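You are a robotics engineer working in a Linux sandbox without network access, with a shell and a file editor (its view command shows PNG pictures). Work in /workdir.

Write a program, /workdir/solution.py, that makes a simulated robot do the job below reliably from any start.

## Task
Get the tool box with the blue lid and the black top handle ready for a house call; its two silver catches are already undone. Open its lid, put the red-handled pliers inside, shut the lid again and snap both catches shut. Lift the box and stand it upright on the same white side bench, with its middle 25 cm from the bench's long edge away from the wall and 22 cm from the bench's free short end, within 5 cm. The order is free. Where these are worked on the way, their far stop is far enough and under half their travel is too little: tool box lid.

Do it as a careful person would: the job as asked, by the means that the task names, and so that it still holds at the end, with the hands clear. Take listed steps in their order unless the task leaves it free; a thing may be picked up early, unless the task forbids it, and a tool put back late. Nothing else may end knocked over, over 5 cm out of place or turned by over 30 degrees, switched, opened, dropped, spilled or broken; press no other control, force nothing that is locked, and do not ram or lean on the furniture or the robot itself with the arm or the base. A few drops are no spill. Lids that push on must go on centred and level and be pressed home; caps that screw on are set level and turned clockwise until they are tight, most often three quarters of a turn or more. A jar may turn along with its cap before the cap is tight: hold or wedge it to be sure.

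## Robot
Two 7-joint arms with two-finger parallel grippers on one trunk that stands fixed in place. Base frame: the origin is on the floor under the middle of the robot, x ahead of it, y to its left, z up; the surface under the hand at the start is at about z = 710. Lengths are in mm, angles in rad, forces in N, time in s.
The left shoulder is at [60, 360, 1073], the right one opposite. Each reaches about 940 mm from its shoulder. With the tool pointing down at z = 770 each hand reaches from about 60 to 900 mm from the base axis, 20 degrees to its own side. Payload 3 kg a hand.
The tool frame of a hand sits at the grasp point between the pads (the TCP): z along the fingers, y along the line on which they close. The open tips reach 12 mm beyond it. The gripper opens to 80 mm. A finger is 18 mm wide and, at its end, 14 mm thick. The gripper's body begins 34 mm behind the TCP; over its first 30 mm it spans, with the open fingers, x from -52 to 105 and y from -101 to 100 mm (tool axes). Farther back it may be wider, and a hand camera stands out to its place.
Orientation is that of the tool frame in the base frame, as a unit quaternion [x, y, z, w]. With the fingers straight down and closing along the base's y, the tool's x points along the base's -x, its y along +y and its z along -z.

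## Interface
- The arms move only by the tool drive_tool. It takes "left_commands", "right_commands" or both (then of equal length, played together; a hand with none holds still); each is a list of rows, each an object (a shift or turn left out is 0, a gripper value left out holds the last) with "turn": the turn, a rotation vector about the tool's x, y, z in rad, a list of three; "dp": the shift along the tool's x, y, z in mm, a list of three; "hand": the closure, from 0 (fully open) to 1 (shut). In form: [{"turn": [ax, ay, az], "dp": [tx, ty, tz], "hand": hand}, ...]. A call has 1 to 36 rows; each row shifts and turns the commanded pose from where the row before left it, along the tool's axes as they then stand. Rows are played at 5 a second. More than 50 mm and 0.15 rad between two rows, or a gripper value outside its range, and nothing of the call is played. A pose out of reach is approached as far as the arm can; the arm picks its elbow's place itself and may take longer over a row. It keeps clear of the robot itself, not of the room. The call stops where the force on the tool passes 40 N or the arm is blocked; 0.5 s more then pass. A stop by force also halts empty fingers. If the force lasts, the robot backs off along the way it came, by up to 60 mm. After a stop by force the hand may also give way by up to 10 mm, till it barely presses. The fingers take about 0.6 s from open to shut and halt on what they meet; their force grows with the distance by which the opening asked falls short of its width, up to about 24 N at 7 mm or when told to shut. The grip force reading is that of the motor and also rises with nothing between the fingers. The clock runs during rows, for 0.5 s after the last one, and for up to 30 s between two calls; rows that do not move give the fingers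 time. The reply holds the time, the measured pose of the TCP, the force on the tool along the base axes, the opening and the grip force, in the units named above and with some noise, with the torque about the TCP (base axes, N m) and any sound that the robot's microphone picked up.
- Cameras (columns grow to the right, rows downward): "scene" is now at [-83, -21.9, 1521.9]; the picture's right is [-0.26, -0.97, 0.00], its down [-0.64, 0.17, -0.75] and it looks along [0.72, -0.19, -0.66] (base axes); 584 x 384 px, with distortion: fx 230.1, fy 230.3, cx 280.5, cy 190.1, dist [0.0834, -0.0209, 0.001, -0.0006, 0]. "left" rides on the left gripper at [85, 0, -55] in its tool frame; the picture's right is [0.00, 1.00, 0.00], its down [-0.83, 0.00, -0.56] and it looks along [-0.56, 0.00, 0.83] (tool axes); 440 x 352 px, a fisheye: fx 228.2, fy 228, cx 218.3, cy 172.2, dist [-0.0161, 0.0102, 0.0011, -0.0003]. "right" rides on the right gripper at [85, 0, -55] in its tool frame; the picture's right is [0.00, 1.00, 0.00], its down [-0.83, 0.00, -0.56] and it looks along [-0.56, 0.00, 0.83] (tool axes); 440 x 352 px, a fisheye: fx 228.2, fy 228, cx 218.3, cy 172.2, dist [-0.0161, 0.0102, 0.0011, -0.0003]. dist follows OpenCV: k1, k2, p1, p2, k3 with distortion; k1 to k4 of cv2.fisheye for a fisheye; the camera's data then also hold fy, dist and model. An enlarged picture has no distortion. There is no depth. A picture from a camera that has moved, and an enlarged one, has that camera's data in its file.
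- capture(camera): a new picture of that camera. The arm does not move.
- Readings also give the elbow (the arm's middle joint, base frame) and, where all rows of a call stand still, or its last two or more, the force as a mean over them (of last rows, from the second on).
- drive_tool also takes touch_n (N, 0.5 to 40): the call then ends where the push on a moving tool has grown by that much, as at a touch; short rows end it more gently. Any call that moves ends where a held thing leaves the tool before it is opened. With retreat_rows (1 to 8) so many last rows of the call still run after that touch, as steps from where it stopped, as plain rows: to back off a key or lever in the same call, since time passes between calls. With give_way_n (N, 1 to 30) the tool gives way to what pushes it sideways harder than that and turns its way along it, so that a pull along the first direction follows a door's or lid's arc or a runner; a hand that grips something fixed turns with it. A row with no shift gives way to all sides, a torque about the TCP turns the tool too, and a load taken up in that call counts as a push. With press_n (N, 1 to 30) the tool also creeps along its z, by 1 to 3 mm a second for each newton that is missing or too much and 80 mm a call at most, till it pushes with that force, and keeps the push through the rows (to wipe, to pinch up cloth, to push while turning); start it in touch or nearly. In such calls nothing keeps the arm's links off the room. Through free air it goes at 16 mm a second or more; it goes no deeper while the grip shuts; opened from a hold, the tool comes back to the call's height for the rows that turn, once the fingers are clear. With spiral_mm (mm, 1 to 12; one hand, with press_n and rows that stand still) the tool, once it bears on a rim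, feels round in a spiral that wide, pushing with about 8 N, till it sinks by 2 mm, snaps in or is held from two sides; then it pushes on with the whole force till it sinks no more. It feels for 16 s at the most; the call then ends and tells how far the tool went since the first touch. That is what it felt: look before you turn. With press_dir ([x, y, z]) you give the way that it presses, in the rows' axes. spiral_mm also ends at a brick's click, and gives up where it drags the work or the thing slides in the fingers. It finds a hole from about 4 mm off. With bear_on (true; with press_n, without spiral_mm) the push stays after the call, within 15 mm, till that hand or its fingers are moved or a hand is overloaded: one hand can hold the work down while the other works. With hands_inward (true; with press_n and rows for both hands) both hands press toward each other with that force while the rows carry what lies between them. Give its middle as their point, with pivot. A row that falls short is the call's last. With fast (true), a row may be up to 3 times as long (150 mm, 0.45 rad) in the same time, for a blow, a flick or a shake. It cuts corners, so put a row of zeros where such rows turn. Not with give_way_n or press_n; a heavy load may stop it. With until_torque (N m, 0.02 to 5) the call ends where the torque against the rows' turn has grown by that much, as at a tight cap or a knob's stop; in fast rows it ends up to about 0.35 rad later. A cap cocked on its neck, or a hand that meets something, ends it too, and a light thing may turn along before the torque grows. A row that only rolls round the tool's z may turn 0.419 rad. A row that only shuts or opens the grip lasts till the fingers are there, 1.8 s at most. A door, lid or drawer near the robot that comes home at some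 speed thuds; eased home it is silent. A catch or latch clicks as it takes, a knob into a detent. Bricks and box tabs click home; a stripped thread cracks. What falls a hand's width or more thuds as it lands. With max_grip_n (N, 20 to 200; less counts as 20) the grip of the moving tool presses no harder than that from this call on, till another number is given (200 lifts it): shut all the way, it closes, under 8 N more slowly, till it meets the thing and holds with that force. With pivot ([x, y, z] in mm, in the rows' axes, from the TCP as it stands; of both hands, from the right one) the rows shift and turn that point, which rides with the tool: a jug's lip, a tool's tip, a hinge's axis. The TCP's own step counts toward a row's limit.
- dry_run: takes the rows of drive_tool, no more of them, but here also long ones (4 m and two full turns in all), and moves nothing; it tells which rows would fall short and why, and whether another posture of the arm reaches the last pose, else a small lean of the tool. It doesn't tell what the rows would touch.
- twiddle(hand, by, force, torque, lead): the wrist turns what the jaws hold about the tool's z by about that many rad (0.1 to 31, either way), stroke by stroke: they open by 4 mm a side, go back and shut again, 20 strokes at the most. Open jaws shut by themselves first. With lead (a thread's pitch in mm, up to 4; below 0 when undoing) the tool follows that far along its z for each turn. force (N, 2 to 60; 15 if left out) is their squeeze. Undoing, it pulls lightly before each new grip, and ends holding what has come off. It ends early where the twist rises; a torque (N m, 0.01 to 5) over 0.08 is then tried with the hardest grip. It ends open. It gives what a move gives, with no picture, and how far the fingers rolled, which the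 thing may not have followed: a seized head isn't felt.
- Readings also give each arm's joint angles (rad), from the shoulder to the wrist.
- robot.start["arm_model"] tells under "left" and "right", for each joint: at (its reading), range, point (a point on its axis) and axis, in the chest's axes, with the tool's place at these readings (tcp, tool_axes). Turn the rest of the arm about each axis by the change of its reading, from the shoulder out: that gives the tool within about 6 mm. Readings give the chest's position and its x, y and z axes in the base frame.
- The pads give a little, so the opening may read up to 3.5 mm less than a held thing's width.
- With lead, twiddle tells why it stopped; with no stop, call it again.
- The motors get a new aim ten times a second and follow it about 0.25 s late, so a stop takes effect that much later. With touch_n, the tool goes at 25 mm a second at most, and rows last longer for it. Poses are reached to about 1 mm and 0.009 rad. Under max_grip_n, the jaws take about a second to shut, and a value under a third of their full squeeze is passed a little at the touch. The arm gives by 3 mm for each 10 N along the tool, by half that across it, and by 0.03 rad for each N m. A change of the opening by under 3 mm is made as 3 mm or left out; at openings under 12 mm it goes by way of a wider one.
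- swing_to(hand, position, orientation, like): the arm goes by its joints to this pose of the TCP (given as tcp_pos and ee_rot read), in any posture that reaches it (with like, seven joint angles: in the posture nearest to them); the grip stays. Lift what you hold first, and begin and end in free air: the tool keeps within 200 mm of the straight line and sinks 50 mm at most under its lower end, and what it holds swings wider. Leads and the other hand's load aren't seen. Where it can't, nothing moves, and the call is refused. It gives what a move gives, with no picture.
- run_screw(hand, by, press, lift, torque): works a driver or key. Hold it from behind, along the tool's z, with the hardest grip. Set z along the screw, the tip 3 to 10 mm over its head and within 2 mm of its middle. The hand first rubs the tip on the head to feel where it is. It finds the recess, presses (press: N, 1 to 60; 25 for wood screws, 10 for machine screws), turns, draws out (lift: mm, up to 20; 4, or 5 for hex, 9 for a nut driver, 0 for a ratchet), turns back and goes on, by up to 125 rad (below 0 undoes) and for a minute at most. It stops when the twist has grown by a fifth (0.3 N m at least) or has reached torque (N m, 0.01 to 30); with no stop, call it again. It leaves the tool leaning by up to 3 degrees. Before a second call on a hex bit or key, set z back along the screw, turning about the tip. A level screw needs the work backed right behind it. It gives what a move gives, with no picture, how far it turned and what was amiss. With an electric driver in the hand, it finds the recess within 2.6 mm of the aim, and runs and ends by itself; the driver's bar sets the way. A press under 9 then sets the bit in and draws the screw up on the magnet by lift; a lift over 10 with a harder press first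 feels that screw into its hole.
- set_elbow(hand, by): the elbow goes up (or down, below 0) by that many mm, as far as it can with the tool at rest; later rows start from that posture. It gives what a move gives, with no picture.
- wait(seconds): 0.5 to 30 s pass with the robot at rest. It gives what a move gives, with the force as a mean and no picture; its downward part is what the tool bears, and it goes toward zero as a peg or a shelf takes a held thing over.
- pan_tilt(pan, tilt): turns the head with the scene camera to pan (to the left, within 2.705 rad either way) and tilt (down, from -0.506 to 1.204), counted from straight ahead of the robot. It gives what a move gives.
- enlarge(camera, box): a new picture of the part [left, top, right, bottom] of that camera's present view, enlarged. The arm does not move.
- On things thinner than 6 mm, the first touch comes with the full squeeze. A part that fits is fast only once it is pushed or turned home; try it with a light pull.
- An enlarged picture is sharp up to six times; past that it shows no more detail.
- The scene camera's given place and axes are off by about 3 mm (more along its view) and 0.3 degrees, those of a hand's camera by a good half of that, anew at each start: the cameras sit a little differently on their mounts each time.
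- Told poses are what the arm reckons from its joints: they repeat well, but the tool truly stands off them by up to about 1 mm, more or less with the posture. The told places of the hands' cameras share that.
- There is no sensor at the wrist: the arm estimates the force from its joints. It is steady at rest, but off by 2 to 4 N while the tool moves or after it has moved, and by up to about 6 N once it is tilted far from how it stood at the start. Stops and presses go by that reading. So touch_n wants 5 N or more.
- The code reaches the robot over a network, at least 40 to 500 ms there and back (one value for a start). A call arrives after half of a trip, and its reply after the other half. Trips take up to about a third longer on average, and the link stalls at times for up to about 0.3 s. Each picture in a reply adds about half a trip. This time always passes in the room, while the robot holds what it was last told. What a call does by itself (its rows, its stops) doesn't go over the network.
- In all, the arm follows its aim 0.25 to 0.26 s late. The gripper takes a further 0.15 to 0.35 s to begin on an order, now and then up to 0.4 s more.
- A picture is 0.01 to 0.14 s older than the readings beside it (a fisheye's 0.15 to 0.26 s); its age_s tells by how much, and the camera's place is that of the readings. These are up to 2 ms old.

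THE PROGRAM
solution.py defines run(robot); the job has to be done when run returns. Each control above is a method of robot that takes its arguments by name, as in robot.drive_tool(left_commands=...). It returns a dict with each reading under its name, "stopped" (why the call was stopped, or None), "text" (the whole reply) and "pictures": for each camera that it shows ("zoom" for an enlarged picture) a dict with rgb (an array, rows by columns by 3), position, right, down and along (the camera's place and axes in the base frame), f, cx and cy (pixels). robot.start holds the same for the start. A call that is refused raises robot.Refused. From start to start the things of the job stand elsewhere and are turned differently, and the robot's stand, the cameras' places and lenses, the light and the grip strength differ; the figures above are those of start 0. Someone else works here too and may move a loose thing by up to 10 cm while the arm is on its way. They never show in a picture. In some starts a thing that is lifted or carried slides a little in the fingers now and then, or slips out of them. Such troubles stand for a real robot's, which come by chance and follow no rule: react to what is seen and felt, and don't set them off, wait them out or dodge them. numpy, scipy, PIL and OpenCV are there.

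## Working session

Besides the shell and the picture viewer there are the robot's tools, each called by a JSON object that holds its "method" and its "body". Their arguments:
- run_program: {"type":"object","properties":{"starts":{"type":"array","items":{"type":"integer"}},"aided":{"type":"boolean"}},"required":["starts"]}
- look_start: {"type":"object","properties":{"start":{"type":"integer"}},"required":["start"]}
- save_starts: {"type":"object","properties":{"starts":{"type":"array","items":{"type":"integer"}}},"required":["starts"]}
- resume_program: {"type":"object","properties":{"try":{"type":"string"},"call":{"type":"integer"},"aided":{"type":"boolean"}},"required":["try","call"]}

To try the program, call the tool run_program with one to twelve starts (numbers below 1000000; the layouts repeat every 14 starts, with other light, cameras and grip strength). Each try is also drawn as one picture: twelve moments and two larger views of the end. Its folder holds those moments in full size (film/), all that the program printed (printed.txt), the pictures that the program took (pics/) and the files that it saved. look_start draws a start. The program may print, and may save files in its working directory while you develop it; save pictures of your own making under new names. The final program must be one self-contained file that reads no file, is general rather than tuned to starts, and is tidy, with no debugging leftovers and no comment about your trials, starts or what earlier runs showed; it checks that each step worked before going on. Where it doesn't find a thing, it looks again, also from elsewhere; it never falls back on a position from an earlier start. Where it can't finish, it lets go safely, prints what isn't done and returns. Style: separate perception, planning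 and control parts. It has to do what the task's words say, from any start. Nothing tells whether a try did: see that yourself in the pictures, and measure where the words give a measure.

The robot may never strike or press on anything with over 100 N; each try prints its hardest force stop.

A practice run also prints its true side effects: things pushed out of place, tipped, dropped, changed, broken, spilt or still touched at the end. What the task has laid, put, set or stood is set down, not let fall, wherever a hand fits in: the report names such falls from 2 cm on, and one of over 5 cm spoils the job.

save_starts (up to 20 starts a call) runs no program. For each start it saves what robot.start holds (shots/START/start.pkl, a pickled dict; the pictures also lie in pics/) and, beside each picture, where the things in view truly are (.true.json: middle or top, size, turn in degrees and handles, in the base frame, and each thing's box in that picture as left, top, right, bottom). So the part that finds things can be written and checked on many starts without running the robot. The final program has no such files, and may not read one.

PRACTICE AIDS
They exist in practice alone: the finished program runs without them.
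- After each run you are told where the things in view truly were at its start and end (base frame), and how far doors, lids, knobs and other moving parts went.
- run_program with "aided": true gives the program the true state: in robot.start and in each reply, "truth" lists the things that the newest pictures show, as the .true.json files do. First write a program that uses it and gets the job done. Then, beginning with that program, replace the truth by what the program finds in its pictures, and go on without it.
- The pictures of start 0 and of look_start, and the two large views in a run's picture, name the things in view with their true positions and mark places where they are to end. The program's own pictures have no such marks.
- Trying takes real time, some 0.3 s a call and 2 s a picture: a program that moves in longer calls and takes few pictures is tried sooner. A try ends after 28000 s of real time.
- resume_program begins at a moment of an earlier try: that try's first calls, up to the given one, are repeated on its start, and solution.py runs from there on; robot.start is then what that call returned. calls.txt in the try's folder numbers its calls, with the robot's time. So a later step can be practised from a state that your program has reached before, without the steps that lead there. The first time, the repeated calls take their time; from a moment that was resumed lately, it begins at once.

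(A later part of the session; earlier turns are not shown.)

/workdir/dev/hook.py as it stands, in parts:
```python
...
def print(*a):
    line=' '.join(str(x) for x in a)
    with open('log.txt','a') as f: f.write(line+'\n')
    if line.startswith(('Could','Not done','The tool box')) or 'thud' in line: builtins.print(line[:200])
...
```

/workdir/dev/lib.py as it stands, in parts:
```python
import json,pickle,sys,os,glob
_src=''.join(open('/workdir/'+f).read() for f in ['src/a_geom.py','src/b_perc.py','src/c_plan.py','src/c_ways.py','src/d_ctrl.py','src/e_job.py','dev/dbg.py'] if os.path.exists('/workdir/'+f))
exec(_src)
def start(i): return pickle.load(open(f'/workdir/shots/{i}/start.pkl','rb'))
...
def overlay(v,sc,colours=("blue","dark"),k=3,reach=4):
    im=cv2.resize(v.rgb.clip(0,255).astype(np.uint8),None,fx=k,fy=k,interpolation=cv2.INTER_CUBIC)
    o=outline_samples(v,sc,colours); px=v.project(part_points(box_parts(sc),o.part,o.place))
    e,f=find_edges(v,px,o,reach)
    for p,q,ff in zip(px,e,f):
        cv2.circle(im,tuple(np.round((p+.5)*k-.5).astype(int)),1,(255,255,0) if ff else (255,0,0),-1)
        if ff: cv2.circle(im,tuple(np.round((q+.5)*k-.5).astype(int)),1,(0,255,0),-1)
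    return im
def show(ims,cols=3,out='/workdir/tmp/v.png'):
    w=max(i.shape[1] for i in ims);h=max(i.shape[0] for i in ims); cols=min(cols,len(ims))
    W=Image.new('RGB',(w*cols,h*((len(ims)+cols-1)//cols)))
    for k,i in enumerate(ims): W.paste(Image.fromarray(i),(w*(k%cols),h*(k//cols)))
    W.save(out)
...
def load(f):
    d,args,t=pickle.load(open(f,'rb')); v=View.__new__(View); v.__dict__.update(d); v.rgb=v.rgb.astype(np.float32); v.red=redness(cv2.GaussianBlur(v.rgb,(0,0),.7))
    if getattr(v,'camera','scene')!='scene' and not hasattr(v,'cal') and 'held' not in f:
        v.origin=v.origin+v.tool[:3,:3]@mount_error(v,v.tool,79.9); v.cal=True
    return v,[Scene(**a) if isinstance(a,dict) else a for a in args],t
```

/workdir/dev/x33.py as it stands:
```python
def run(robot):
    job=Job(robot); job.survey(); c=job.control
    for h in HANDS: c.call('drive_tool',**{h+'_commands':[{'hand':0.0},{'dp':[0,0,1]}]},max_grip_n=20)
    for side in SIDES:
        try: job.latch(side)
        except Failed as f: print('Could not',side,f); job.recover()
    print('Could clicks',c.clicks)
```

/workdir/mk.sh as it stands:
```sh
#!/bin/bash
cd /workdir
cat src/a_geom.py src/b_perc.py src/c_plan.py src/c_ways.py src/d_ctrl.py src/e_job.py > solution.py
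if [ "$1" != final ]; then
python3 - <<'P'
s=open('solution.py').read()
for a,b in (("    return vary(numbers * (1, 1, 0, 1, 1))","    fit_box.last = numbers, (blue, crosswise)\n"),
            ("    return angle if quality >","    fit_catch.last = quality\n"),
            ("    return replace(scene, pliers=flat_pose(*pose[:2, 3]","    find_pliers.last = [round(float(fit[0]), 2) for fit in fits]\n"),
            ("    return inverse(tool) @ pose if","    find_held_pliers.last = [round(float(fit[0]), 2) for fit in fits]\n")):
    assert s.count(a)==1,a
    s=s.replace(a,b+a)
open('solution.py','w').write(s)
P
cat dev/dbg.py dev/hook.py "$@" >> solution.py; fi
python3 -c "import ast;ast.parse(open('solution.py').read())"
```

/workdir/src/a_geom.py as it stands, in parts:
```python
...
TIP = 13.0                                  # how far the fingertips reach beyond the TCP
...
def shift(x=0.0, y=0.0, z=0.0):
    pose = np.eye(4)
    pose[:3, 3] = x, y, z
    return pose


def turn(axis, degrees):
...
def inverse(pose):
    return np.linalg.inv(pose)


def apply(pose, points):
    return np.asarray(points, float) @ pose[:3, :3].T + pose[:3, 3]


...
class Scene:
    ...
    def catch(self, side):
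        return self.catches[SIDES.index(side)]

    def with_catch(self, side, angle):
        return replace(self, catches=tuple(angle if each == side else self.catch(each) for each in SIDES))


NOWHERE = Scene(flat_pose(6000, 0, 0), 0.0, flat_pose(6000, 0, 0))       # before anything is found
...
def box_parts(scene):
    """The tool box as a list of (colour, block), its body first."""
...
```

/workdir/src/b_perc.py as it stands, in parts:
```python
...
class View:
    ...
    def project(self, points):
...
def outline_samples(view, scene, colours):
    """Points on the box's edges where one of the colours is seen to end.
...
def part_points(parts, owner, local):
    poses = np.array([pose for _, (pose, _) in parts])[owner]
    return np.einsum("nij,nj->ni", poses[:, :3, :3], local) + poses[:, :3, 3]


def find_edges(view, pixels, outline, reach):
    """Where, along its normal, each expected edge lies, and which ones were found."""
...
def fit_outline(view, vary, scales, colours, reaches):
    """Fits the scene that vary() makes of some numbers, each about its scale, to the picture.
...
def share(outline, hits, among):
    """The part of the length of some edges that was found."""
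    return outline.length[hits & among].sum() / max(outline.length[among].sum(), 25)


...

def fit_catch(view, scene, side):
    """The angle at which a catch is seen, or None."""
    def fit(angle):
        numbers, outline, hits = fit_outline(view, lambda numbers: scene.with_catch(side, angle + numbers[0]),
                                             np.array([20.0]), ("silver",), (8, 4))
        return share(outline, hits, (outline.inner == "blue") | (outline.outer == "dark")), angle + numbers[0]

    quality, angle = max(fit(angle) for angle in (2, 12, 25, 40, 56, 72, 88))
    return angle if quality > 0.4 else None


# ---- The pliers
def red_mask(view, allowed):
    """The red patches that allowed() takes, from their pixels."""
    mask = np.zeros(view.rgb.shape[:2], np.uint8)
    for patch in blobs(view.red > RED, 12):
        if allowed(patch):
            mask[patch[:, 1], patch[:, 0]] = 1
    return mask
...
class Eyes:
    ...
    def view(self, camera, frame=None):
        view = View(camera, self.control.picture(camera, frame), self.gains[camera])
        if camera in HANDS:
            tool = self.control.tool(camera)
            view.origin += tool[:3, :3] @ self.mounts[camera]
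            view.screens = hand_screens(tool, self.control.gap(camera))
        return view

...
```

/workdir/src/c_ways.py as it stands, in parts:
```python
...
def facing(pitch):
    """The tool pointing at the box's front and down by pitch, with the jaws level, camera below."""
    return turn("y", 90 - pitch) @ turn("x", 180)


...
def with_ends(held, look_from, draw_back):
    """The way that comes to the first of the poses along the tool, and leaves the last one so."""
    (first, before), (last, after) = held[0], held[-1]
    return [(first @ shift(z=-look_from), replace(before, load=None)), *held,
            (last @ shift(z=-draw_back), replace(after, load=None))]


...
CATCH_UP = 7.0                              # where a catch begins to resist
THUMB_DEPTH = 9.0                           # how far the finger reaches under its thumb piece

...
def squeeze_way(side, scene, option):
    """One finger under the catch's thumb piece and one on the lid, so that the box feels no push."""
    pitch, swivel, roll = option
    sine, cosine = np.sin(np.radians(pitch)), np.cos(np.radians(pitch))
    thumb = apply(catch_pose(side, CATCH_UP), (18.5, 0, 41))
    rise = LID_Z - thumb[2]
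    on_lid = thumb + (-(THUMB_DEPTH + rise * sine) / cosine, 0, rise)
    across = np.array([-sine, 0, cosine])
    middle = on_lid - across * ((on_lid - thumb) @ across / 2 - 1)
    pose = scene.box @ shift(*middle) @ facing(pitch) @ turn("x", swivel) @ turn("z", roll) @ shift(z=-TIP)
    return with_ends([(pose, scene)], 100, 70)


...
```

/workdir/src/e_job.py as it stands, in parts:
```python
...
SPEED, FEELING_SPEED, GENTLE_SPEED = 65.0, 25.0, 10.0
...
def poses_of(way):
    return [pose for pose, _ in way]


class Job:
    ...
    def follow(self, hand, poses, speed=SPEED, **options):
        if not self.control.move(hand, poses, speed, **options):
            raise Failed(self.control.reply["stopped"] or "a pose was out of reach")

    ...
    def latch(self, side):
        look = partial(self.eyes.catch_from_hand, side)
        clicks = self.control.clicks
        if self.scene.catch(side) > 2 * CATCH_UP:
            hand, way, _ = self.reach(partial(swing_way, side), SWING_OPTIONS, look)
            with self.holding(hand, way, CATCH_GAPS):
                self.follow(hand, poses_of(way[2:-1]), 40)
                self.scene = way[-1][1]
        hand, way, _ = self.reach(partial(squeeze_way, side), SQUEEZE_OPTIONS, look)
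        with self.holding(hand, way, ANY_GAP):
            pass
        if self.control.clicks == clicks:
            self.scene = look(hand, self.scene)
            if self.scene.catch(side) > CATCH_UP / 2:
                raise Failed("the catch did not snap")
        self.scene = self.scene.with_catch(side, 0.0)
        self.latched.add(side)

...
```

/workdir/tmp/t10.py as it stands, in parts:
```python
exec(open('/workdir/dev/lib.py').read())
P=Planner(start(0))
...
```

{"method": "run_program", "body": {"starts": [120,121,122,123,124,125,126,127,128,129,130,131], "aided": true}}

```text
start 120: the program ran to its end; ended at 122 s after 56 calls; force stops 0; side effects: none; picture: runs/039_start120/film.png
truly, at the start (base frame, mm): tool box lid middle [839.0, 160.0, 874.0], turned to -0.0 degrees (shut 0.0, open 105.0); pliers middle [590.0, 117.0, 718.0], turned 90.0 degrees; tool box middle [838.0, 159.0, 771.0], turned -45.0 degrees; left tool box catch middle [669.0, 149.0, 796.0], turned to 90.0 degrees (shut 0.0, open 90.0); right tool box catch middle [828.0, -10.0, 796.0], turned to 90.0 degrees (shut 0.0, open 90.0); white side bench top [601.0, -35.0, 710.0], turned -135.0 degrees
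truly, at the end (base frame, mm): tool box lid middle [839.0, 159.0, 874.0], turned to -0.0 degrees (shut 0.0, open 105.0); pliers middle [590.0, 117.0, 718.0], turned 90.0 degrees; tool box middle [839.0, 159.0, 771.0], turned -45.0 degrees; left tool box catch middle [684.0, 162.0, 828.0], turned to 0.0 degrees (shut 0.0, open 90.0); right tool box catch middle [843.0, 4.0, 828.0], turned to 0.0 degrees (shut 0.0, open 90.0); white side bench top [601.0, -35.0, 710.0], turned -135.0 degrees; portable television middle [830.0, -288.0, 835.0], turned -135.0 degrees; small black monitor middle [960.0, -317.0, 910.0], turned -135.0 degrees
truly, parts that move: tool box lid turns from 0 (shut) to 105 (open) degrees: -0 at the start, -0 to -0 on the way, -0 at the end; left tool box catch turns from 0 (shut) to 90 (open) degrees: 90 at the start, 0 to 90 on the way, 0 at the end; right tool box catch turns from 0 (shut) to 90 (open) degrees: 90 at the start, -0 to 90 on the way, 0 at the end
Could clicks 2

start 121: the program ran to its end; ended at 116 s after 58 calls; force stops 0; side effects: none; picture: runs/039_start121/film.png
truly, at the start (base frame, mm): tool box lid middle [745.0, 93.0, 874.0], turned to -0.0 degrees (shut 0.0, open 105.0); pliers middle [472.0, -192.0, 718.0], turned -104.0 degrees; tool box middle [745.0, 94.0, 771.0], turned -146.0 degrees; left tool box catch middle [766.0, 261.0, 796.0], turned to 90.0 degrees (shut 0.0, open 90.0); right tool box catch middle [581.0, 136.0, 796.0], turned to 90.0 degrees (shut 0.0, open 90.0); white side bench top [601.0, -35.0, 710.0], turned -135.0 degrees
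truly, at the end (base frame, mm): tool box lid middle [745.0, 93.0, 874.0], turned to -0.0 degrees (shut 0.0, open 105.0); pliers middle [472.0, -192.0, 718.0], turned -104.0 degrees; tool box middle [745.0, 94.0, 771.0], turned -146.0 degrees; left tool box catch middle [777.0, 247.0, 828.0], turned to 5.1 degrees (shut 0.0, open 90.0); right tool box catch middle [593.0, 119.0, 828.0], turned to 0.0 degrees (shut 0.0, open 90.0); white side bench top [601.0, -35.0, 710.0], turned -135.0 degrees
truly, parts that move: tool box lid turns from 0 (shut) to 105 (open) degrees: -0 at the start, -0 to -0 on the way, -0 at the end; left tool box catch turns from 0 (shut) to 90 (open) degrees: 90 at the start, 3.2 to 90 on the way, 5.1 at the end; right tool box catch turns from 0 (shut) to 90 (open) degrees: 90 at the start, 0 to 90 on the way, 0 at the end
Could not -1 the catch did not snap
Could clicks 1

start 122: the program ran to its end; ended at 102 s after 56 calls; force stops 0; side effects: none; picture: runs/039_start122/film.png
truly, at the start (base frame, mm): tool box lid middle [823.0, 144.0, 874.0], turned to -0.0 degrees (shut 0.0, open 105.0); pliers middle [402.0, -55.0, 718.0], turned 41.0 degrees; tool box middle [822.0, 143.0, 771.0], turned -45.0 degrees; left tool box catch middle [653.0, 133.0, 796.0], turned to 90.0 degrees (shut 0.0, open 90.0); right tool box catch middle [811.0, -26.0, 796.0], turned to 90.0 degrees (shut 0.0, open 90.0); white side bench top [601.0, -35.0, 710.0], turned -135.0 degrees
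truly, at the end (base frame, mm): tool box lid middle [822.0, 143.0, 874.0], turned to -0.0 degrees (shut 0.0, open 105.0); pliers middle [402.0, -55.0, 718.0], turned 41.0 degrees; tool box middle [822.0, 143.0, 771.0], turned -45.0 degrees; left tool box catch middle [667.0, 147.0, 828.0], turned to 0.0 degrees (shut 0.0, open 90.0); right tool box catch middle [826.0, -12.0, 828.0], turned to 0.0 degrees (shut 0.0, open 90.0); white side bench top [601.0, -35.0, 710.0], turned -135.0 degrees; portable television middle [830.0, -288.0, 835.0], turned -135.0 degrees; small black monitor middle [960.0, -317.0, 910.0], turned -135.0 degrees
truly, parts that move: tool box lid turns from 0 (shut) to 105 (open) degrees: -0 at the start, -0 to -0 on the way, -0 at the end; left tool box catch turns from 0 (shut) to 90 (open) degrees: 90 at the start, 0 to 90 on the way, 0 at the end; right tool box catch turns from 0 (shut) to 90 (open) degrees: 90 at the start, 0 to 90 on the way, 0 at the end
Could clicks 2

start 123: the program ran to its end; ended at 115 s after 63 calls; force stops 0; side effects: none; picture: runs/039_start123/film.png
truly, at the start (base frame, mm): tool box lid middle [878.0, 200.0, 874.0], turned to -0.0 degrees (shut 0.0, open 105.0); pliers middle [688.0, 52.0, 718.0], turned 149.0 degrees; tool box middle [878.0, 199.0, 771.0], turned -45.0 degrees; left tool box catch middle [709.0, 188.0, 796.0], turned to 90.0 degrees (shut 0.0, open 90.0); right tool box catch middle [867.0, 30.0, 796.0], turned to 90.0 degrees (shut 0.0, open 90.0); white side bench top [601.0, -35.0, 710.0], turned -135.0 degrees
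truly, at the end (base frame, mm): tool box lid middle [877.0, 200.0, 874.0], turned to -0.0 degrees (shut 0.0, open 105.0); pliers middle [688.0, 52.0, 718.0], turned 149.0 degrees; tool box middle [877.0, 199.0, 771.0], turned -45.0 degrees; left tool box catch middle [722.0, 204.0, 828.0], turned to 0.0 degrees (shut 0.0, open 90.0); right tool box catch middle [880.0, 45.0, 828.0], turned to 0.0 degrees (shut 0.0, open 90.0); white side bench top [601.0, -35.0, 710.0], turned -135.0 degrees; portable television middle [830.0, -288.0, 835.0], turned -135.0 degrees; small black monitor middle [960.0, -317.0, 910.0], turned -135.0 degrees
truly, parts that move: tool box lid turns from 0 (shut) to 105 (open) degrees: -0 at the start, -0 to -0 on the way, -0 at the end; left tool box catch turns from 0 (shut) to 90 (open) degrees: 90 at the start, -0 to 90 on the way, 0 at the end; right tool box catch turns from 0 (shut) to 90 (open) degrees: 90 at the start, 0 to 90 on the way, 0 at the end
Could clicks 2

start 124: the program ran to its end; ended at 108 s after 62 calls; force stops 0; side effects: none; picture: runs/039_start124/film.png
truly, at the start (base frame, mm): tool box lid middle [818.0, 25.0, 874.0], turned to -0.0 degrees (shut 0.0, open 105.0); pliers middle [352.0, -116.0, 718.0], turned 114.0 degrees; tool box middle [817.0, 26.0, 771.0], turned -121.0 degrees; left tool box catch middle [766.0, 187.0, 796.0], turned to 90.0 degrees (shut 0.0, open 90.0); right tool box catch middle [651.0, -5.0, 796.0], turned to 90.0 degrees (shut 0.0, open 90.0); white side bench top [566.0, -71.0, 710.0], turned -135.0 degrees
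truly, at the end (base frame, mm): tool box lid middle [818.0, 25.0, 874.0], turned to -0.0 degrees (shut 0.0, open 105.0); pliers middle [352.0, -116.0, 718.0], turned 114.0 degrees; tool box middle [817.0, 26.0, 771.0], turned -121.0 degrees; left tool box catch middle [784.0, 177.0, 828.0], turned to 0.0 degrees (shut 0.0, open 90.0); right tool box catch middle [666.0, -14.0, 828.0], turned to 5.2 degrees (shut 0.0, open 90.0); white side bench top [566.0, -71.0, 710.0], turned -135.0 degrees
truly, parts that move: tool box lid turns from 0 (shut) to 105 (open) degrees: -0 at the start, -0 to -0 on the way, -0 at the end; left tool box catch turns from 0 (shut) to 90 (open) degrees: 90 at the start, -0 to 90 on the way, 0 at the end; right tool box catch turns from 0 (shut) to 90 (open) degrees: 90 at the start, 3.3 to 90 on the way, 5.2 at the end
Could not 1 the catch did not snap
Could clicks 1

start 125: the program ran to its end; ended at 131 s after 68 calls; force stops 0; side effects: none; picture: runs/039_start125/film.png
truly, at the start (base frame, mm): tool box lid middle [767.0, 105.0, 874.0], turned to -0.0 degrees (shut 0.0, open 105.0); pliers middle [527.0, -210.0, 718.0], turned -150.0 degrees; tool box middle [766.0, 105.0, 771.0], turned -33.0 degrees; left tool box catch middle [603.0, 59.0, 796.0], turned to 90.0 degrees (shut 0.0, open 90.0); right tool box catch middle [791.0, -63.0, 796.0], turned to 90.0 degrees (shut 0.0, open 90.0); white side bench top [636.0, -71.0, 710.0], turned -135.0 degrees
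truly, at the end (base frame, mm): tool box lid middle [767.0, 105.0, 874.0], turned to -0.0 degrees (shut 0.0, open 105.0); pliers middle [527.0, -210.0, 718.0], turned -150.0 degrees; tool box middle [767.0, 105.0, 771.0], turned -33.0 degrees; left tool box catch middle [615.0, 76.0, 828.0], turned to 0.0 degrees (shut 0.0, open 90.0); right tool box catch middle [802.0, -47.0, 828.0], turned to 5.2 degrees (shut 0.0, open 90.0); white side bench top [636.0, -71.0, 710.0], turned -135.0 degrees
truly, parts that move: tool box lid turns from 0 (shut) to 105 (open) degrees: -0 at the start, -0 to -0 on the way, -0 at the end; left tool box catch turns from 0 (shut) to 90 (open) degrees: 90 at the start, 0 to 90 on the way, 0 at the end; right tool box catch turns from 0 (shut) to 90 (open) degrees: 90 at the start, 3.4 to 90 on the way, 5.2 at the end
Could not 1 the catch did not snap
Could clicks 1

start 126: the program ran to its end; ended at 114 s after 69 calls; force stops 0; side effects: none; picture: runs/039_start126/film.png
truly, at the start (base frame, mm): tool box lid middle [670.0, 80.0, 874.0], turned to -0.0 degrees (shut 0.0, open 105.0); pliers middle [594.0, -231.0, 718.0], turned 126.0 degrees; tool box middle [669.0, 80.0, 771.0], turned -133.0 degrees; left tool box catch middle [651.0, 249.0, 796.0], turned to 90.0 degrees (shut 0.0, open 90.0); right tool box catch middle [500.0, 84.0, 796.0], turned to 90.0 degrees (shut 0.0, open 90.0); portable television middle [830.0, -288.0, 835.0], turned -135.0 degrees
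truly, at the end (base frame, mm): tool box lid middle [670.0, 79.0, 874.0], turned to -0.0 degrees (shut 0.0, open 105.0); pliers middle [594.0, -231.0, 718.0], turned 126.0 degrees; tool box middle [670.0, 80.0, 771.0], turned -133.0 degrees; left tool box catch middle [666.0, 236.0, 828.0], turned to 5.1 degrees (shut 0.0, open 90.0); right tool box catch middle [514.0, 71.0, 828.0], turned to 5.2 degrees (shut 0.0, open 90.0)
truly, parts that move: tool box lid turns from 0 (shut) to 105 (open) degrees: -0 at the start, -0 to -0 on the way, -0 at the end; left tool box catch turns from 0 (shut) to 90 (open) degrees: 90 at the start, 3.2 to 90 on the way, 5.1 at the end; right tool box catch turns from 0 (shut) to 90 (open) degrees: 90 at the start, 3.3 to 90 on the way, 5.2 at the end
Could not -1 the catch did not snap
Could not 1 the catch did not snap
Could clicks 0

start 127: the program ran to its end; ended at 102 s after 58 calls; force stops 0; side effects: none; picture: runs/039_start127/film.png
truly, at the start (base frame, mm): tool box lid middle [823.0, 73.0, 874.0], turned to -0.0 degrees (shut 0.0, open 105.0); pliers middle [463.0, -81.0, 718.0], turned 52.0 degrees; tool box middle [822.0, 73.0, 771.0], turned -45.0 degrees; left tool box catch middle [653.0, 62.0, 796.0], turned to 90.0 degrees (shut 0.0, open 90.0); right tool box catch middle [811.0, -96.0, 796.0], turned to 90.0 degrees (shut 0.0, open 90.0); white side bench top [530.0, -177.0, 710.0], turned -135.0 degrees; portable television middle [760.0, -430.0, 835.0], turned -135.0 degrees; small black monitor middle [890.0, -458.0, 910.0], turned -135.0 degrees
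truly, at the end (base frame, mm): tool box lid middle [823.0, 73.0, 874.0], turned to -0.0 degrees (shut 0.0, open 105.0); pliers middle [463.0, -81.0, 718.0], turned 52.0 degrees; tool box middle [822.0, 73.0, 771.0], turned -45.0 degrees; left tool box catch middle [668.0, 77.0, 828.0], turned to 0.0 degrees (shut 0.0, open 90.0); right tool box catch middle [826.0, -82.0, 828.0], turned to 0.0 degrees (shut 0.0, open 90.0); white side bench top [530.0, -177.0, 710.0], turned -135.0 degrees; portable television middle [760.0, -430.0, 835.0], turned -135.0 degrees; small black monitor middle [890.0, -458.0, 910.0], turned -135.0 degrees
truly, parts that move: tool box lid turns from 0 (shut) to 105 (open) degrees: -0 at the start, -0 to -0 on the way, -0 at the end; left tool box catch turns from 0 (shut) to 90 (open) degrees: 90 at the start, -0 to 90 on the way, 0 at the end; right tool box catch turns from 0 (shut) to 90 (open) degrees: 90 at the start, -0 to 90 on the way, 0 at the end
Could clicks 2

start 128: the program ran to its end; ended at 85 s after 46 calls; force stops 0; side effects: none; picture: runs/039_start128/film.png
truly, at the start (base frame, mm): tool box lid middle [699.0, 102.0, 874.0], turned to -0.0 degrees (shut 0.0, open 105.0); pliers middle [390.0, -222.0, 718.0], turned 75.0 degrees; tool box middle [698.0, 102.0, 771.0], turned -45.0 degrees; left tool box catch middle [529.0, 92.0, 796.0], turned to 90.0 degrees (shut 0.0, open 90.0); right tool box catch middle [687.0, -67.0, 796.0], turned to 90.0 degrees (shut 0.0, open 90.0); white side bench top [566.0, -71.0, 710.0], turned -135.0 degrees
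truly, at the end (base frame, mm): tool box lid middle [699.0, 101.0, 874.0], turned to -0.0 degrees (shut 0.0, open 105.0); pliers middle [390.0, -222.0, 718.0], turned 75.0 degrees; tool box middle [699.0, 100.0, 771.0], turned -45.0 degrees; left tool box catch middle [530.0, 90.0, 796.0], turned to 90.0 degrees (shut 0.0, open 90.0); right tool box catch middle [703.0, -54.0, 828.0], turned to 0.0 degrees (shut 0.0, open 90.0); white side bench top [566.0, -71.0, 710.0], turned -135.0 degrees; portable television middle [795.0, -324.0, 835.0], turned -135.0 degrees; small black monitor middle [925.0, -352.0, 910.0], turned -135.0 degrees
truly, parts that move: tool box lid turns from 0 (shut) to 105 (open) degrees: -0 at the start, -0 to -0 on the way, -0 at the end; left tool box catch turns from 0 (shut) to 90 (open) degrees: 90 at the start, 90 to 90 on the way, 90 at the end; right tool box catch turns from 0 (shut) to 90 (open) degrees: 90 at the start, -0 to 90 on the way, 0 at the end
Could not -1 the jaws missed their hold
Could clicks 1

start 129: the program ran to its end; ended at 113 s after 62 calls; force stops 0; side effects: none; picture: runs/039_start129/film.png
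truly, at the start (base frame, mm): tool box lid middle [779.0, -61.0, 874.0], turned to -0.0 degrees (shut 0.0, open 105.0); pliers middle [417.0, -50.0, 718.0], turned 70.0 degrees; tool box middle [779.0, -60.0, 771.0], turned -134.0 degrees; left tool box catch middle [766.0, 108.0, 796.0], turned to 90.0 degrees (shut 0.0, open 90.0); right tool box catch middle [610.0, -52.0, 796.0], turned to 90.0 degrees (shut 0.0, open 90.0); white side bench top [636.0, 0.0, 710.0], turned -135.0 degrees
truly, at the end (base frame, mm): tool box lid middle [779.0, -61.0, 874.0], turned to -0.0 degrees (shut 0.0, open 105.0); pliers middle [417.0, -50.0, 718.0], turned 70.0 degrees; tool box middle [779.0, -61.0, 771.0], turned -134.0 degrees; left tool box catch middle [779.0, 95.0, 828.0], turned to 5.1 degrees (shut 0.0, open 90.0); right tool box catch middle [624.0, -67.0, 828.0], turned to 0.0 degrees (shut 0.0, open 90.0); white side bench top [636.0, 0.0, 710.0], turned -135.0 degrees; portable television middle [866.0, -253.0, 835.0], turned -135.0 degrees; cut red lead middle [756.0, -388.0, 838.0]
truly, parts that move: tool box lid turns from 0 (shut) to 105 (open) degrees: -0 at the start, -0 to -0 on the way, -0 at the end; left tool box catch turns from 0 (shut) to 90 (open) degrees: 90 at the start, 3.5 to 90 on the way, 5.1 at the end; right tool box catch turns from 0 (shut) to 90 (open) degrees: 90 at the start, -0 to 90 on the way, 0 at the end
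Could not -1 the catch did not snap
Could clicks 1

start 130: the program ran to its end; ended at 107 s after 60 calls; force stops 0; side effects: none; picture: runs/039_start130/film.png
truly, at the start (base frame, mm): tool box lid middle [736.0, 58.0, 874.0], turned to -0.0 degrees (shut 0.0, open 105.0); pliers middle [515.0, -53.0, 718.0], turned -6.0 degrees; tool box middle [736.0, 57.0, 771.0], turned -58.0 degrees; left tool box catch middle [569.0, 85.0, 796.0], turned to 90.0 degrees (shut 0.0, open 90.0); right tool box catch middle [687.0, -105.0, 796.0], turned to 90.0 degrees (shut 0.0, open 90.0); white side bench top [566.0, -71.0, 710.0], turned -135.0 degrees
truly, at the end (base frame, mm): tool box lid middle [737.0, 56.0, 874.0], turned to -0.0 degrees (shut 0.0, open 105.0); pliers middle [515.0, -53.0, 718.0], turned -6.0 degrees; tool box middle [736.0, 56.0, 771.0], turned -58.0 degrees; left tool box catch middle [585.0, 93.0, 828.0], turned to 5.1 degrees (shut 0.0, open 90.0); right tool box catch middle [706.0, -96.0, 828.0], turned to 0.0 degrees (shut 0.0, open 90.0); white side bench top [566.0, -71.0, 710.0], turned -135.0 degrees; portable television middle [795.0, -324.0, 835.0], turned -135.0 degrees; small black monitor middle [925.0, -352.0, 910.0], turned -135.0 degrees; brown power board middle [820.0, -502.0, 751.0], turned -129.0 degrees
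truly, parts that move: tool box lid turns from 0 (shut) to 105 (open) degrees: -0 at the start, -0 to -0 on the way, -0 at the end; left tool box catch turns from 0 (shut) to 90 (open) degrees: 90 at the start, 3.6 to 90 on the way, 5.1 at the end; right tool box catch turns from 0 (shut) to 90 (open) degrees: 90 at the start, 0 to 90 on the way, 0 at the end
Could not -1 the catch did not snap
Could clicks 1

start 131: the program ran to its end; ended at 115 s after 65 calls; force stops 0; side effects: none; picture: runs/039_start131/film.png
truly, at the start (base frame, mm): tool box lid middle [686.0, 225.0, 874.0], turned to -0.0 degrees (shut 0.0, open 105.0); pliers middle [609.0, -180.0, 718.0], turned -161.0 degrees; tool box middle [686.0, 225.0, 771.0], turned -122.0 degrees; left tool box catch middle [638.0, 387.0, 796.0], turned to 90.0 degrees (shut 0.0, open 90.0); right tool box catch middle [519.0, 198.0, 796.0], turned to 90.0 degrees (shut 0.0, open 90.0); white side bench top [566.0, 0.0, 710.0], turned -135.0 degrees
truly, at the end (base frame, mm): tool box lid middle [686.0, 225.0, 874.0], turned to -0.0 degrees (shut 0.0, open 105.0); pliers middle [609.0, -180.0, 718.0], turned -161.0 degrees; tool box middle [685.0, 226.0, 771.0], turned -122.0 degrees; left tool box catch middle [655.0, 377.0, 828.0], turned to 0.0 degrees (shut 0.0, open 90.0); right tool box catch middle [534.0, 189.0, 828.0], turned to 5.2 degrees (shut 0.0, open 90.0); white side bench top [566.0, 0.0, 710.0], turned -135.0 degrees
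truly, parts that move: tool box lid turns from 0 (shut) to 105 (open) degrees: -0 at the start, -0 to -0 on the way, -0 at the end; left tool box catch turns from 0 (shut) to 90 (open) degrees: 90 at the start, -0 to 90 on the way, 0 at the end; right tool box catch turns from 0 (shut) to 90 (open) degrees: 90 at the start, 3.5 to 90 on the way, 5.2 at the end
Could not 1 the catch did not snap
Could clicks 1
```

```bash
cd /workdir && head -12 runs/039_start128/log.txt | cut -c1-200; grep -h "gap 5\|not snap" runs/039_start12[0-6]/log.txt | tr '\n' ';'; python3 - <<'E'
def sub(path,*pairs):
    s=open(path).read()
    for a,b in pairs:
        assert s.count(a)==1,(path,a,s.count(a))
        s=s.replace(a,b)
    open(path,'w').write(s)
sub('src/c_ways.py',('''    """One finger under the catch's thumb piece and one on the lid, so that the box feels no push."""
''','''    """One finger under the catch's thumb piece and one on the lid, so that the box feels no push.

    The hand then rocks about the finger on the lid, which adds to the squeeze on a stiff catch.
    """
'''),('''    pose = scene.box @ shift(*middle) @ facing(pitch) @ turn("x", swivel) @ turn("z", roll) @ shift(z=-TIP)
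    return with_ends([(pose, scene)], 100, 70)
''','''    pose = shift(*middle) @ facing(pitch) @ turn("x", swivel) @ turn("z", roll) @ shift(z=-TIP)
    rocked = shift(*on_lid + 1.5 * across) @ turn("y", ROCK) @ shift(*-on_lid) @ pose
    return with_ends([(scene.box @ each, scene) for each in (pose, rocked, pose)], 100, 70)
'''),('''THUMB_DEPTH = 9.0  ''','''ROCK = 4.0
THUMB_DEPTH = 9.0  '''))
sub('src/e_job.py',('''            pass
''','''            if self.control.clicks == clicks:
                for pose in poses_of(way[2:-1]):
                    self.follow(hand, [pose], GENTLE_SPEED)
'''))
E
python3 - <<'E'
exec(open('/workdir/dev/lib.py').read())
s=replace(NOWHERE,box=np.eye(4)); w=squeeze_way(1,s,(33,0,90))
for p,_ in w: print(p[:3,3],p[:3,2],apply(p,[(0,27,TIP),(0,-27,TIP)]).round(1).tolist())
E
```

```text
 #2 scene box [0.82, 0.57] dz -2.7 lid 0.0 prior 0.8,-2.3,0.2deg fit -4.5,-0.2,0.1deg true lid -0.0
[14] plan left 0.4 [40, 180, 130]
 #4 left box [0.99, 0.96] dz -0.4 lid 0.0 prior -4.5,-0.2,0.1deg fit 0.0,-1.3,0.0deg true lid -0.0
 #4 catch -1 62.7 q 0.97 true 90.0
  gap 0.0 gf 24.2
Could not -1 the jaws missed their hold
 #6 scene box [0.83, 0.58] dz -2.7 lid 0.0 prior 0.8,-2.4,0.0deg fit -4.5,-0.2,0.1deg true lid -0.0
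[46] plan right 0.5 [50, 0, 130]
 #7 right box [1.0, 1.0] dz -0.3 lid 0.0 prior -4.5,-0.2,0.1deg fit -0.9,-0.1,0.3deg true lid -0.0
 #7 catch 1 90.7 q 0.76 true 90.0
  gap 36.0 gf 20.3
[69] plan right 0.4 [33, 0, 90]
  gap 55.8 gf 16.6;  gap 54.7 gf 17.9;  gap 56.8 gf 17.8;Could not -1 the catch did not snap;  gap 55.5 gf 17.3;  gap 55.9 gf 16.6;  gap 54.4 gf 14.7;  gap 55.1 gf 19.7;  gap 53.8 gf 18.2;  gap 55.4 gf 17.3;  gap 57.1 gf 17.2;Could not 1 the catch did not snap;  gap 56.7 gf 17.6;  gap 57.4 gf 19.1;Could not 1 the catch did not snap;  gap 56.7 gf 20.5;Could not -1 the catch did not snap;  gap 55.9 gf 20.7;Could not 1 the catch did not snap;[200.  112.  212.7] [-0.8 -0.  -0.5] [[174.4, 112.0, 228.2], [203.8, 112.0, 182.9]]
[116.1 112.  158.2] [-0.8 -0.  -0.5] [[90.5, 112.0, 173.8], [119.9, 112.0, 128.5]]
[114.1 112.  157.6] [-0.9 -0.  -0.5] [[89.6, 112.0, 175.0], [115.8, 112.0, 127.7]]
[116.1 112.  158.2] [-0.8 -0.  -0.5] [[90.5, 112.0, 173.8], [119.9, 112.0, 128.5]]
[174.8 112.  196.3] [-0.8 -0.  -0.5] [[149.2, 112.0, 211.9], [178.6, 112.0, 166.6]]
```

```bash
cd /workdir && cat > tmp/c3.py <<'E'
exec(open('/workdir/dev/lib.py').read())
def fits(view,scene,side):
    out=[]
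    for angle in (2,12,25,40,56,72,88):
        numbers, outline, hits = fit_outline(view, lambda numbers: scene.with_catch(side, angle + numbers[0]), np.array([20.0]), ("silver",), (8, 4))
        among=(outline.inner == "blue") | (outline.outer == "dark")
        out.append((round(angle+numbers[0]),round(float(share(outline,hits,among)),2),int(outline.length[among&hits].sum())))
    return out
if __name__=='__main__':
  for f in sorted(glob.glob('runs/039_start*/*_catch.pkl')+glob.glob('runs/036_start119/1*_catch.pkl')+glob.glob('runs/03[34]_start*/*_catch.pkl')):
    v,(sc,side),t=load(f); tr=t.get(('left','right')[side>0]+' tool box catch',{}).get('now')
    o=fits(v,sc,side); b=max(o,key=lambda k:k[1]); 
    wrong=[k for k in o if abs(k[0]-tr)>10]; right=[k for k in o if abs(k[0]-tr)<=5]
    w=max(wrong,key=lambda k:k[1]) if wrong else None; r=max(right,key=lambda k:k[1]) if right else None
    if not r or r[1]<.7 or (w and w[1]>r[1]-.15): print(f[5:],tr,'right',r,'wrong',w)
  v,(sc,side),t=load('runs/039_start128/04_catch.pkl')
  ims=[]
  for a in (62.7,90):
    im=overlay(v,sc.with_catch(side,a),('silver',),k=6); c=v.project(apply(sc.box,(125,side*112,95)))*6
    ims.append(im[int(c[1])-300:int(c[1])+300,int(c[0])-300:int(c[0])+300])
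  show(ims)
E
python3 tmp/c3.py
```

```text
036_start119/17_catch.pkl 90.0 right (91, 0.95, 271) wrong (-45, 0.81, 197)
039_start126/09_catch.pkl 90.0 right (88, 0.72, 150) wrong (78, 0.62, 108)
039_start127/04_catch.pkl 90.0 right (90, 0.99, 280) wrong (5, 0.85, 166)
039_start128/04_catch.pkl 90.0 right None wrong (63, 0.97, 235)
039_start130/09_catch.pkl 90.0 right (88, 0.98, 288) wrong (16, 0.89, 166)
```

View /workdir/tmp/v.png

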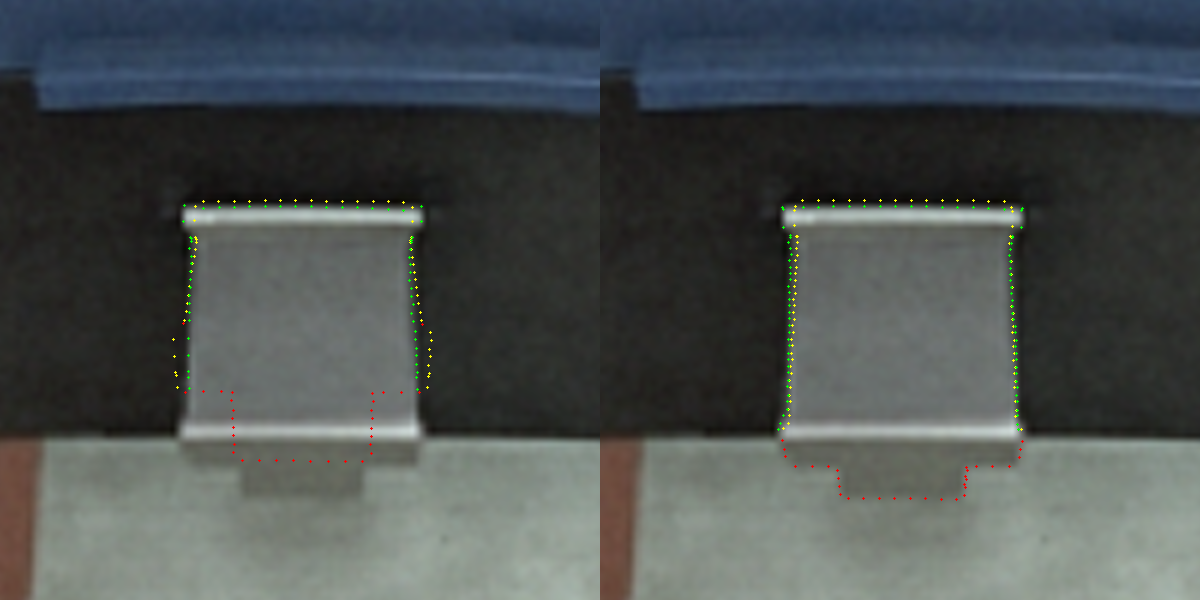

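```bash
cd /workdir && python3 - <<'E'
s=open('src/b_perc.py').read()
a=s.index("def fit_catch"); b=s.index("# ---- The pliers")
s=s[:a]+'''def fit_catch(view, scene, side):
    """The angle at which a catch is seen, or None; where the view leaves doubt, the angle expected."""
    def quality(angle):
        guess = scene.with_catch(side, angle)
        outline = outline_samples(view, guess, ("silver",))
        points = part_points(box_parts(guess), outline.part, outline.place)
        pixels = view.project(points)
        edges, found = find_edges(view, pixels, outline, 4)
        own = side * apply(inverse(scene.box), points)[:, 1] > 0
        hits = found / (1 + np.sum((edges - pixels) ** 2, axis=1) / 9)
        return share(outline, hits, own & ((outline.inner == "blue") | (outline.outer == "dark")))

    best, angle = max((quality(angle) - abs(angle - scene.catch(side)) / 600, angle)
                      for angle in (*range(0, 15), *range(15, 91, 3)))
    return angle if best > 0.4 else None


'''+s[b:]
s=s.replace("return outline.length[hits & among].sum() / max","return (outline.length * hits)[among].sum() / max")
open('src/b_perc.py','w').write(s)
s=open('mk.sh').read()
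s=s.replace('''("    return angle if quality >","    fit_catch.last = quality\\n")''','''("    return angle if best >","    fit_catch.last = best\\n")''')
open('mk.sh','w').write(s)
E
cat > tmp/c4.py <<'E'
exec(open('/workdir/dev/lib.py').read().replace("exec(_src)","exec(_src.replace('    return angle if best >','    fit_catch.last = best\\n    return angle if best >'))"))
R=[]
for f in sorted(glob.glob('runs/039_start*/*_catch.pkl')+glob.glob('runs/036_start119/1*_catch.pkl')+glob.glob('runs/03[0134]_start*/*_catch.pkl')):
    v,(sc,side),t=load(f); tr=t.get(('left','right')[side>0]+' tool box catch',{}).get('now')
    t0=time.time(); a=fit_catch(v,sc,side); q=fit_catch.last; dt=time.time()-t0
    a2=fit_catch(v,sc.with_catch(side,90 if tr<45 else 7),side)
    R.append((tr,sc.catch(side),a,round(float(q),2),a2,f[5:]))
for r in sorted(R,key=lambda r:r[0]):
    if r[0]<8 or r[2] is None or abs(r[2]-r[0])>3.5 or r[3]<.62 or r[4] is None or abs(r[4]-r[0])>15: print(r)
print(len(R),dt)
E
python3 tmp/c4.py
```

```text
(0.0, np.float64(11.739082306164125), 1, 0.93, 1, '031_start5/19_catch.pkl')
(0.0, np.float64(1.0155992645437646), 1, 0.95, 1, '031_start5/22_catch.pkl')
(0.0, np.float64(1.2807561927935), 1, 0.97, 1, '031_start5/23_catch.pkl')
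(5.2, np.float64(12.158665166238704), 6, 0.93, 6, '039_start121/06_catch.pkl')
(5.2, np.float64(12.140328863882642), 6, 0.91, 6, '039_start124/08_catch.pkl')
(5.2, np.float64(11.21686944849373), 6, 0.94, 6, '039_start125/08_catch.pkl')
(5.2, np.float64(10.33710226053526), 6, 0.9, 6, '039_start126/06_catch.pkl')
(5.2, np.float64(11.476478698660307), 5, 0.93, 5, '039_start126/11_catch.pkl')
(5.2, np.float64(11.650940416882063), 6, 0.95, 6, '039_start129/06_catch.pkl')
(5.2, np.float64(9.958448112052732), 6, 0.93, 6, '039_start130/06_catch.pkl')
(5.2, np.float64(13.574327374360927), 8, 0.93, 8, '039_start131/08_catch.pkl')
123 1.9449610710144043
```

```bash
cd /workdir && ./mk.sh dev/x33.py
```

```text
(no output)
```

{"method": "run_program", "body": {"starts": [121,124,126,128,130,131], "aided": true}}

```text
start 121: the program ran to its end; ended at 111 s after 50 calls; force stops 0; side effects: none; picture: runs/040_start121/film.png
truly, at the start (base frame, mm): tool box lid middle [745.0, 93.0, 874.0], turned to -0.0 degrees (shut 0.0, open 105.0); pliers middle [472.0, -192.0, 718.0], turned -104.0 degrees; tool box middle [745.0, 94.0, 771.0], turned -146.0 degrees; left tool box catch middle [766.0, 261.0, 796.0], turned to 90.0 degrees (shut 0.0, open 90.0); right tool box catch middle [581.0, 136.0, 796.0], turned to 90.0 degrees (shut 0.0, open 90.0); white side bench top [601.0, -35.0, 710.0], turned -135.0 degrees
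truly, at the end (base frame, mm): tool box lid middle [747.0, 90.0, 874.0], turned to -0.0 degrees (shut 0.0, open 105.0); pliers middle [472.0, -192.0, 718.0], turned -104.0 degrees; tool box middle [746.0, 91.0, 771.0], turned -146.0 degrees; left tool box catch middle [780.0, 241.0, 828.0], turned to 0.0 degrees (shut 0.0, open 90.0); right tool box catch middle [594.0, 117.0, 828.0], turned to 0.0 degrees (shut 0.0, open 90.0); white side bench top [601.0, -35.0, 710.0], turned -135.0 degrees
truly, parts that move: tool box lid turns from 0 (shut) to 105 (open) degrees: -0 at the start, -0 to -0 on the way, -0 at the end; left tool box catch turns from 0 (shut) to 90 (open) degrees: 90 at the start, 0 to 90 on the way, 0 at the end; right tool box catch turns from 0 (shut) to 90 (open) degrees: 90 at the start, 0 to 90 on the way, 0 at the end
Could clicks 2

start 124: the program ran to its end; ended at 115 s after 64 calls; force stops 0; side effects: none; picture: runs/040_start124/film.png
truly, at the start (base frame, mm): tool box lid middle [818.0, 25.0, 874.0], turned to -0.0 degrees (shut 0.0, open 105.0); pliers middle [352.0, -116.0, 718.0], turned 114.0 degrees; tool box middle [817.0, 26.0, 771.0], turned -121.0 degrees; left tool box catch middle [766.0, 187.0, 796.0], turned to 90.0 degrees (shut 0.0, open 90.0); right tool box catch middle [651.0, -5.0, 796.0], turned to 90.0 degrees (shut 0.0, open 90.0); white side bench top [566.0, -71.0, 710.0], turned -135.0 degrees
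truly, at the end (base frame, mm): tool box lid middle [822.0, 24.0, 874.0], turned to -0.0 degrees (shut 0.0, open 105.0); pliers middle [352.0, -116.0, 718.0], turned 114.0 degrees; tool box middle [821.0, 25.0, 771.0], turned -120.0 degrees; left tool box catch middle [786.0, 175.0, 828.0], turned to 0.0 degrees (shut 0.0, open 90.0); right tool box catch middle [670.0, -17.0, 828.0], turned to 5.2 degrees (shut 0.0, open 90.0); white side bench top [566.0, -71.0, 710.0], turned -135.0 degrees
truly, parts that move: tool box lid turns from 0 (shut) to 105 (open) degrees: -0 at the start, -0 to -0 on the way, -0 at the end; left tool box catch turns from 0 (shut) to 90 (open) degrees: 90 at the start, -0 to 90 on the way, 0 at the end; right tool box catch turns from 0 (shut) to 90 (open) degrees: 90 at the start, 3.3 to 90 on the way, 5.2 at the end
Could not 1 the catch did not snap
Could clicks 1

start 126: the program ran to its end; ended at 125 s after 66 calls; force stops 0; side effects: none; picture: runs/040_start126/film.png
truly, at the start (base frame, mm): tool box lid middle [670.0, 80.0, 874.0], turned to -0.0 degrees (shut 0.0, open 105.0); pliers middle [594.0, -231.0, 718.0], turned 126.0 degrees; tool box middle [669.0, 80.0, 771.0], turned -133.0 degrees; left tool box catch middle [651.0, 249.0, 796.0], turned to 90.0 degrees (shut 0.0, open 90.0); right tool box catch middle [500.0, 84.0, 796.0], turned to 90.0 degrees (shut 0.0, open 90.0); portable television middle [830.0, -288.0, 835.0], turned -135.0 degrees
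truly, at the end (base frame, mm): tool box lid middle [675.0, 76.0, 874.0], turned to -0.0 degrees (shut 0.0, open 105.0); pliers middle [594.0, -231.0, 718.0], turned 126.0 degrees; tool box middle [674.0, 76.0, 771.0], turned -132.0 degrees; left tool box catch middle [670.0, 231.0, 828.0], turned to 0.0 degrees (shut 0.0, open 90.0); right tool box catch middle [520.0, 64.0, 828.0], turned to 0.0 degrees (shut 0.0, open 90.0)
truly, parts that move: tool box lid turns from 0 (shut) to 105 (open) degrees: -0 at the start, -0 to -0 on the way, -0 at the end; left tool box catch turns from 0 (shut) to 90 (open) degrees: 90 at the start, 0 to 90 on the way, 0 at the end; right tool box catch turns from 0 (shut) to 90 (open) degrees: 90 at the start, 0 to 90 on the way, 0 at the end
Could not 1 stopped in row 4 (right hand): the held thing left the tool; the commanded pose is now the measured one
Could clicks 2

start 128: the program ran to its end; ended at 108 s after 52 calls; force stops 0; side effects: none; picture: runs/040_start128/film.png
truly, at the start (base frame, mm): tool box lid middle [699.0, 102.0, 874.0], turned to -0.0 degrees (shut 0.0, open 105.0); pliers middle [390.0, -222.0, 718.0], turned 75.0 degrees; tool box middle [698.0, 102.0, 771.0], turned -45.0 degrees; left tool box catch middle [529.0, 92.0, 796.0], turned to 90.0 degrees (shut 0.0, open 90.0); right tool box catch middle [687.0, -67.0, 796.0], turned to 90.0 degrees (shut 0.0, open 90.0); white side bench top [566.0, -71.0, 710.0], turned -135.0 degrees
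truly, at the end (base frame, mm): tool box lid middle [701.0, 103.0, 874.0], turned to -0.0 degrees (shut 0.0, open 105.0); pliers middle [390.0, -222.0, 718.0], turned 75.0 degrees; tool box middle [701.0, 102.0, 771.0], turned -45.0 degrees; left tool box catch middle [547.0, 107.0, 828.0], turned to 0.0 degrees (shut 0.0, open 90.0); right tool box catch middle [704.0, -52.0, 828.0], turned to 0.0 degrees (shut 0.0, open 90.0); white side bench top [566.0, -71.0, 710.0], turned -135.0 degrees; portable television middle [795.0, -324.0, 835.0], turned -135.0 degrees; small black monitor middle [925.0, -352.0, 910.0], turned -135.0 degrees
truly, parts that move: tool box lid turns from 0 (shut) to 105 (open) degrees: -0 at the start, -0 to -0 on the way, -0 at the end; left tool box catch turns from 0 (shut) to 90 (open) degrees: 90 at the start, 0 to 90 on the way, 0 at the end; right tool box catch turns from 0 (shut) to 90 (open) degrees: 90 at the start, -0 to 90 on the way, 0 at the end
Could clicks 2

start 130: the program ran to its end; ended at 118 s after 62 calls; force stops 0; side effects: none; picture: runs/040_start130/film.png
truly, at the start (base frame, mm): tool box lid middle [736.0, 58.0, 874.0], turned to -0.0 degrees (shut 0.0, open 105.0); pliers middle [515.0, -53.0, 718.0], turned -6.0 degrees; tool box middle [736.0, 57.0, 771.0], turned -58.0 degrees; left tool box catch middle [569.0, 85.0, 796.0], turned to 90.0 degrees (shut 0.0, open 90.0); right tool box catch middle [687.0, -105.0, 796.0], turned to 90.0 degrees (shut 0.0, open 90.0); white side bench top [566.0, -71.0, 710.0], turned -135.0 degrees
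truly, at the end (base frame, mm): tool box lid middle [740.0, 58.0, 874.0], turned to -0.0 degrees (shut 0.0, open 105.0); pliers middle [515.0, -53.0, 718.0], turned -6.0 degrees; tool box middle [740.0, 57.0, 771.0], turned -58.0 degrees; left tool box catch middle [589.0, 96.0, 828.0], turned to 5.1 degrees (shut 0.0, open 90.0); right tool box catch middle [708.0, -94.0, 828.0], turned to 0.0 degrees (shut 0.0, open 90.0); white side bench top [566.0, -71.0, 710.0], turned -135.0 degrees; portable television middle [795.0, -324.0, 835.0], turned -135.0 degrees; small black monitor middle [925.0, -352.0, 910.0], turned -135.0 degrees; brown power board middle [820.0, -502.0, 751.0], turned -129.0 degrees
truly, parts that move: tool box lid turns from 0 (shut) to 105 (open) degrees: -0 at the start, -0 to -0 on the way, -0 at the end; left tool box catch turns from 0 (shut) to 90 (open) degrees: 90 at the start, 3.4 to 90 on the way, 5.1 at the end; right tool box catch turns from 0 (shut) to 90 (open) degrees: 90 at the start, 0 to 90 on the way, 0 at the end
Could not -1 the catch did not snap
Could clicks 1

start 131: the program ran to its end; ended at 124 s after 67 calls; force stops 0; side effects: none; picture: runs/040_start131/film.png
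truly, at the start (base frame, mm): tool box lid middle [686.0, 225.0, 874.0], turned to -0.0 degrees (shut 0.0, open 105.0); pliers middle [609.0, -180.0, 718.0], turned -161.0 degrees; tool box middle [686.0, 225.0, 771.0], turned -122.0 degrees; left tool box catch middle [638.0, 387.0, 796.0], turned to 90.0 degrees (shut 0.0, open 90.0); right tool box catch middle [519.0, 198.0, 796.0], turned to 90.0 degrees (shut 0.0, open 90.0); white side bench top [566.0, 0.0, 710.0], turned -135.0 degrees
truly, at the end (base frame, mm): tool box lid middle [688.0, 224.0, 874.0], turned to -0.0 degrees (shut 0.0, open 105.0); pliers middle [609.0, -180.0, 718.0], turned -161.0 degrees; tool box middle [687.0, 225.0, 771.0], turned -122.0 degrees; left tool box catch middle [656.0, 376.0, 828.0], turned to 0.0 degrees (shut 0.0, open 90.0); right tool box catch middle [536.0, 187.0, 828.0], turned to 5.2 degrees (shut 0.0, open 90.0); white side bench top [566.0, 0.0, 710.0], turned -135.0 degrees
truly, parts that move: tool box lid turns from 0 (shut) to 105 (open) degrees: -0 at the start, -0 to -0 on the way, -0 at the end; left tool box catch turns from 0 (shut) to 90 (open) degrees: 90 at the start, -0 to 90 on the way, 0 at the end; right tool box catch turns from 0 (shut) to 90 (open) degrees: 90 at the start, 3.3 to 90 on the way, 5.2 at the end
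Could not 1 the catch did not snap
Could clicks 1
```

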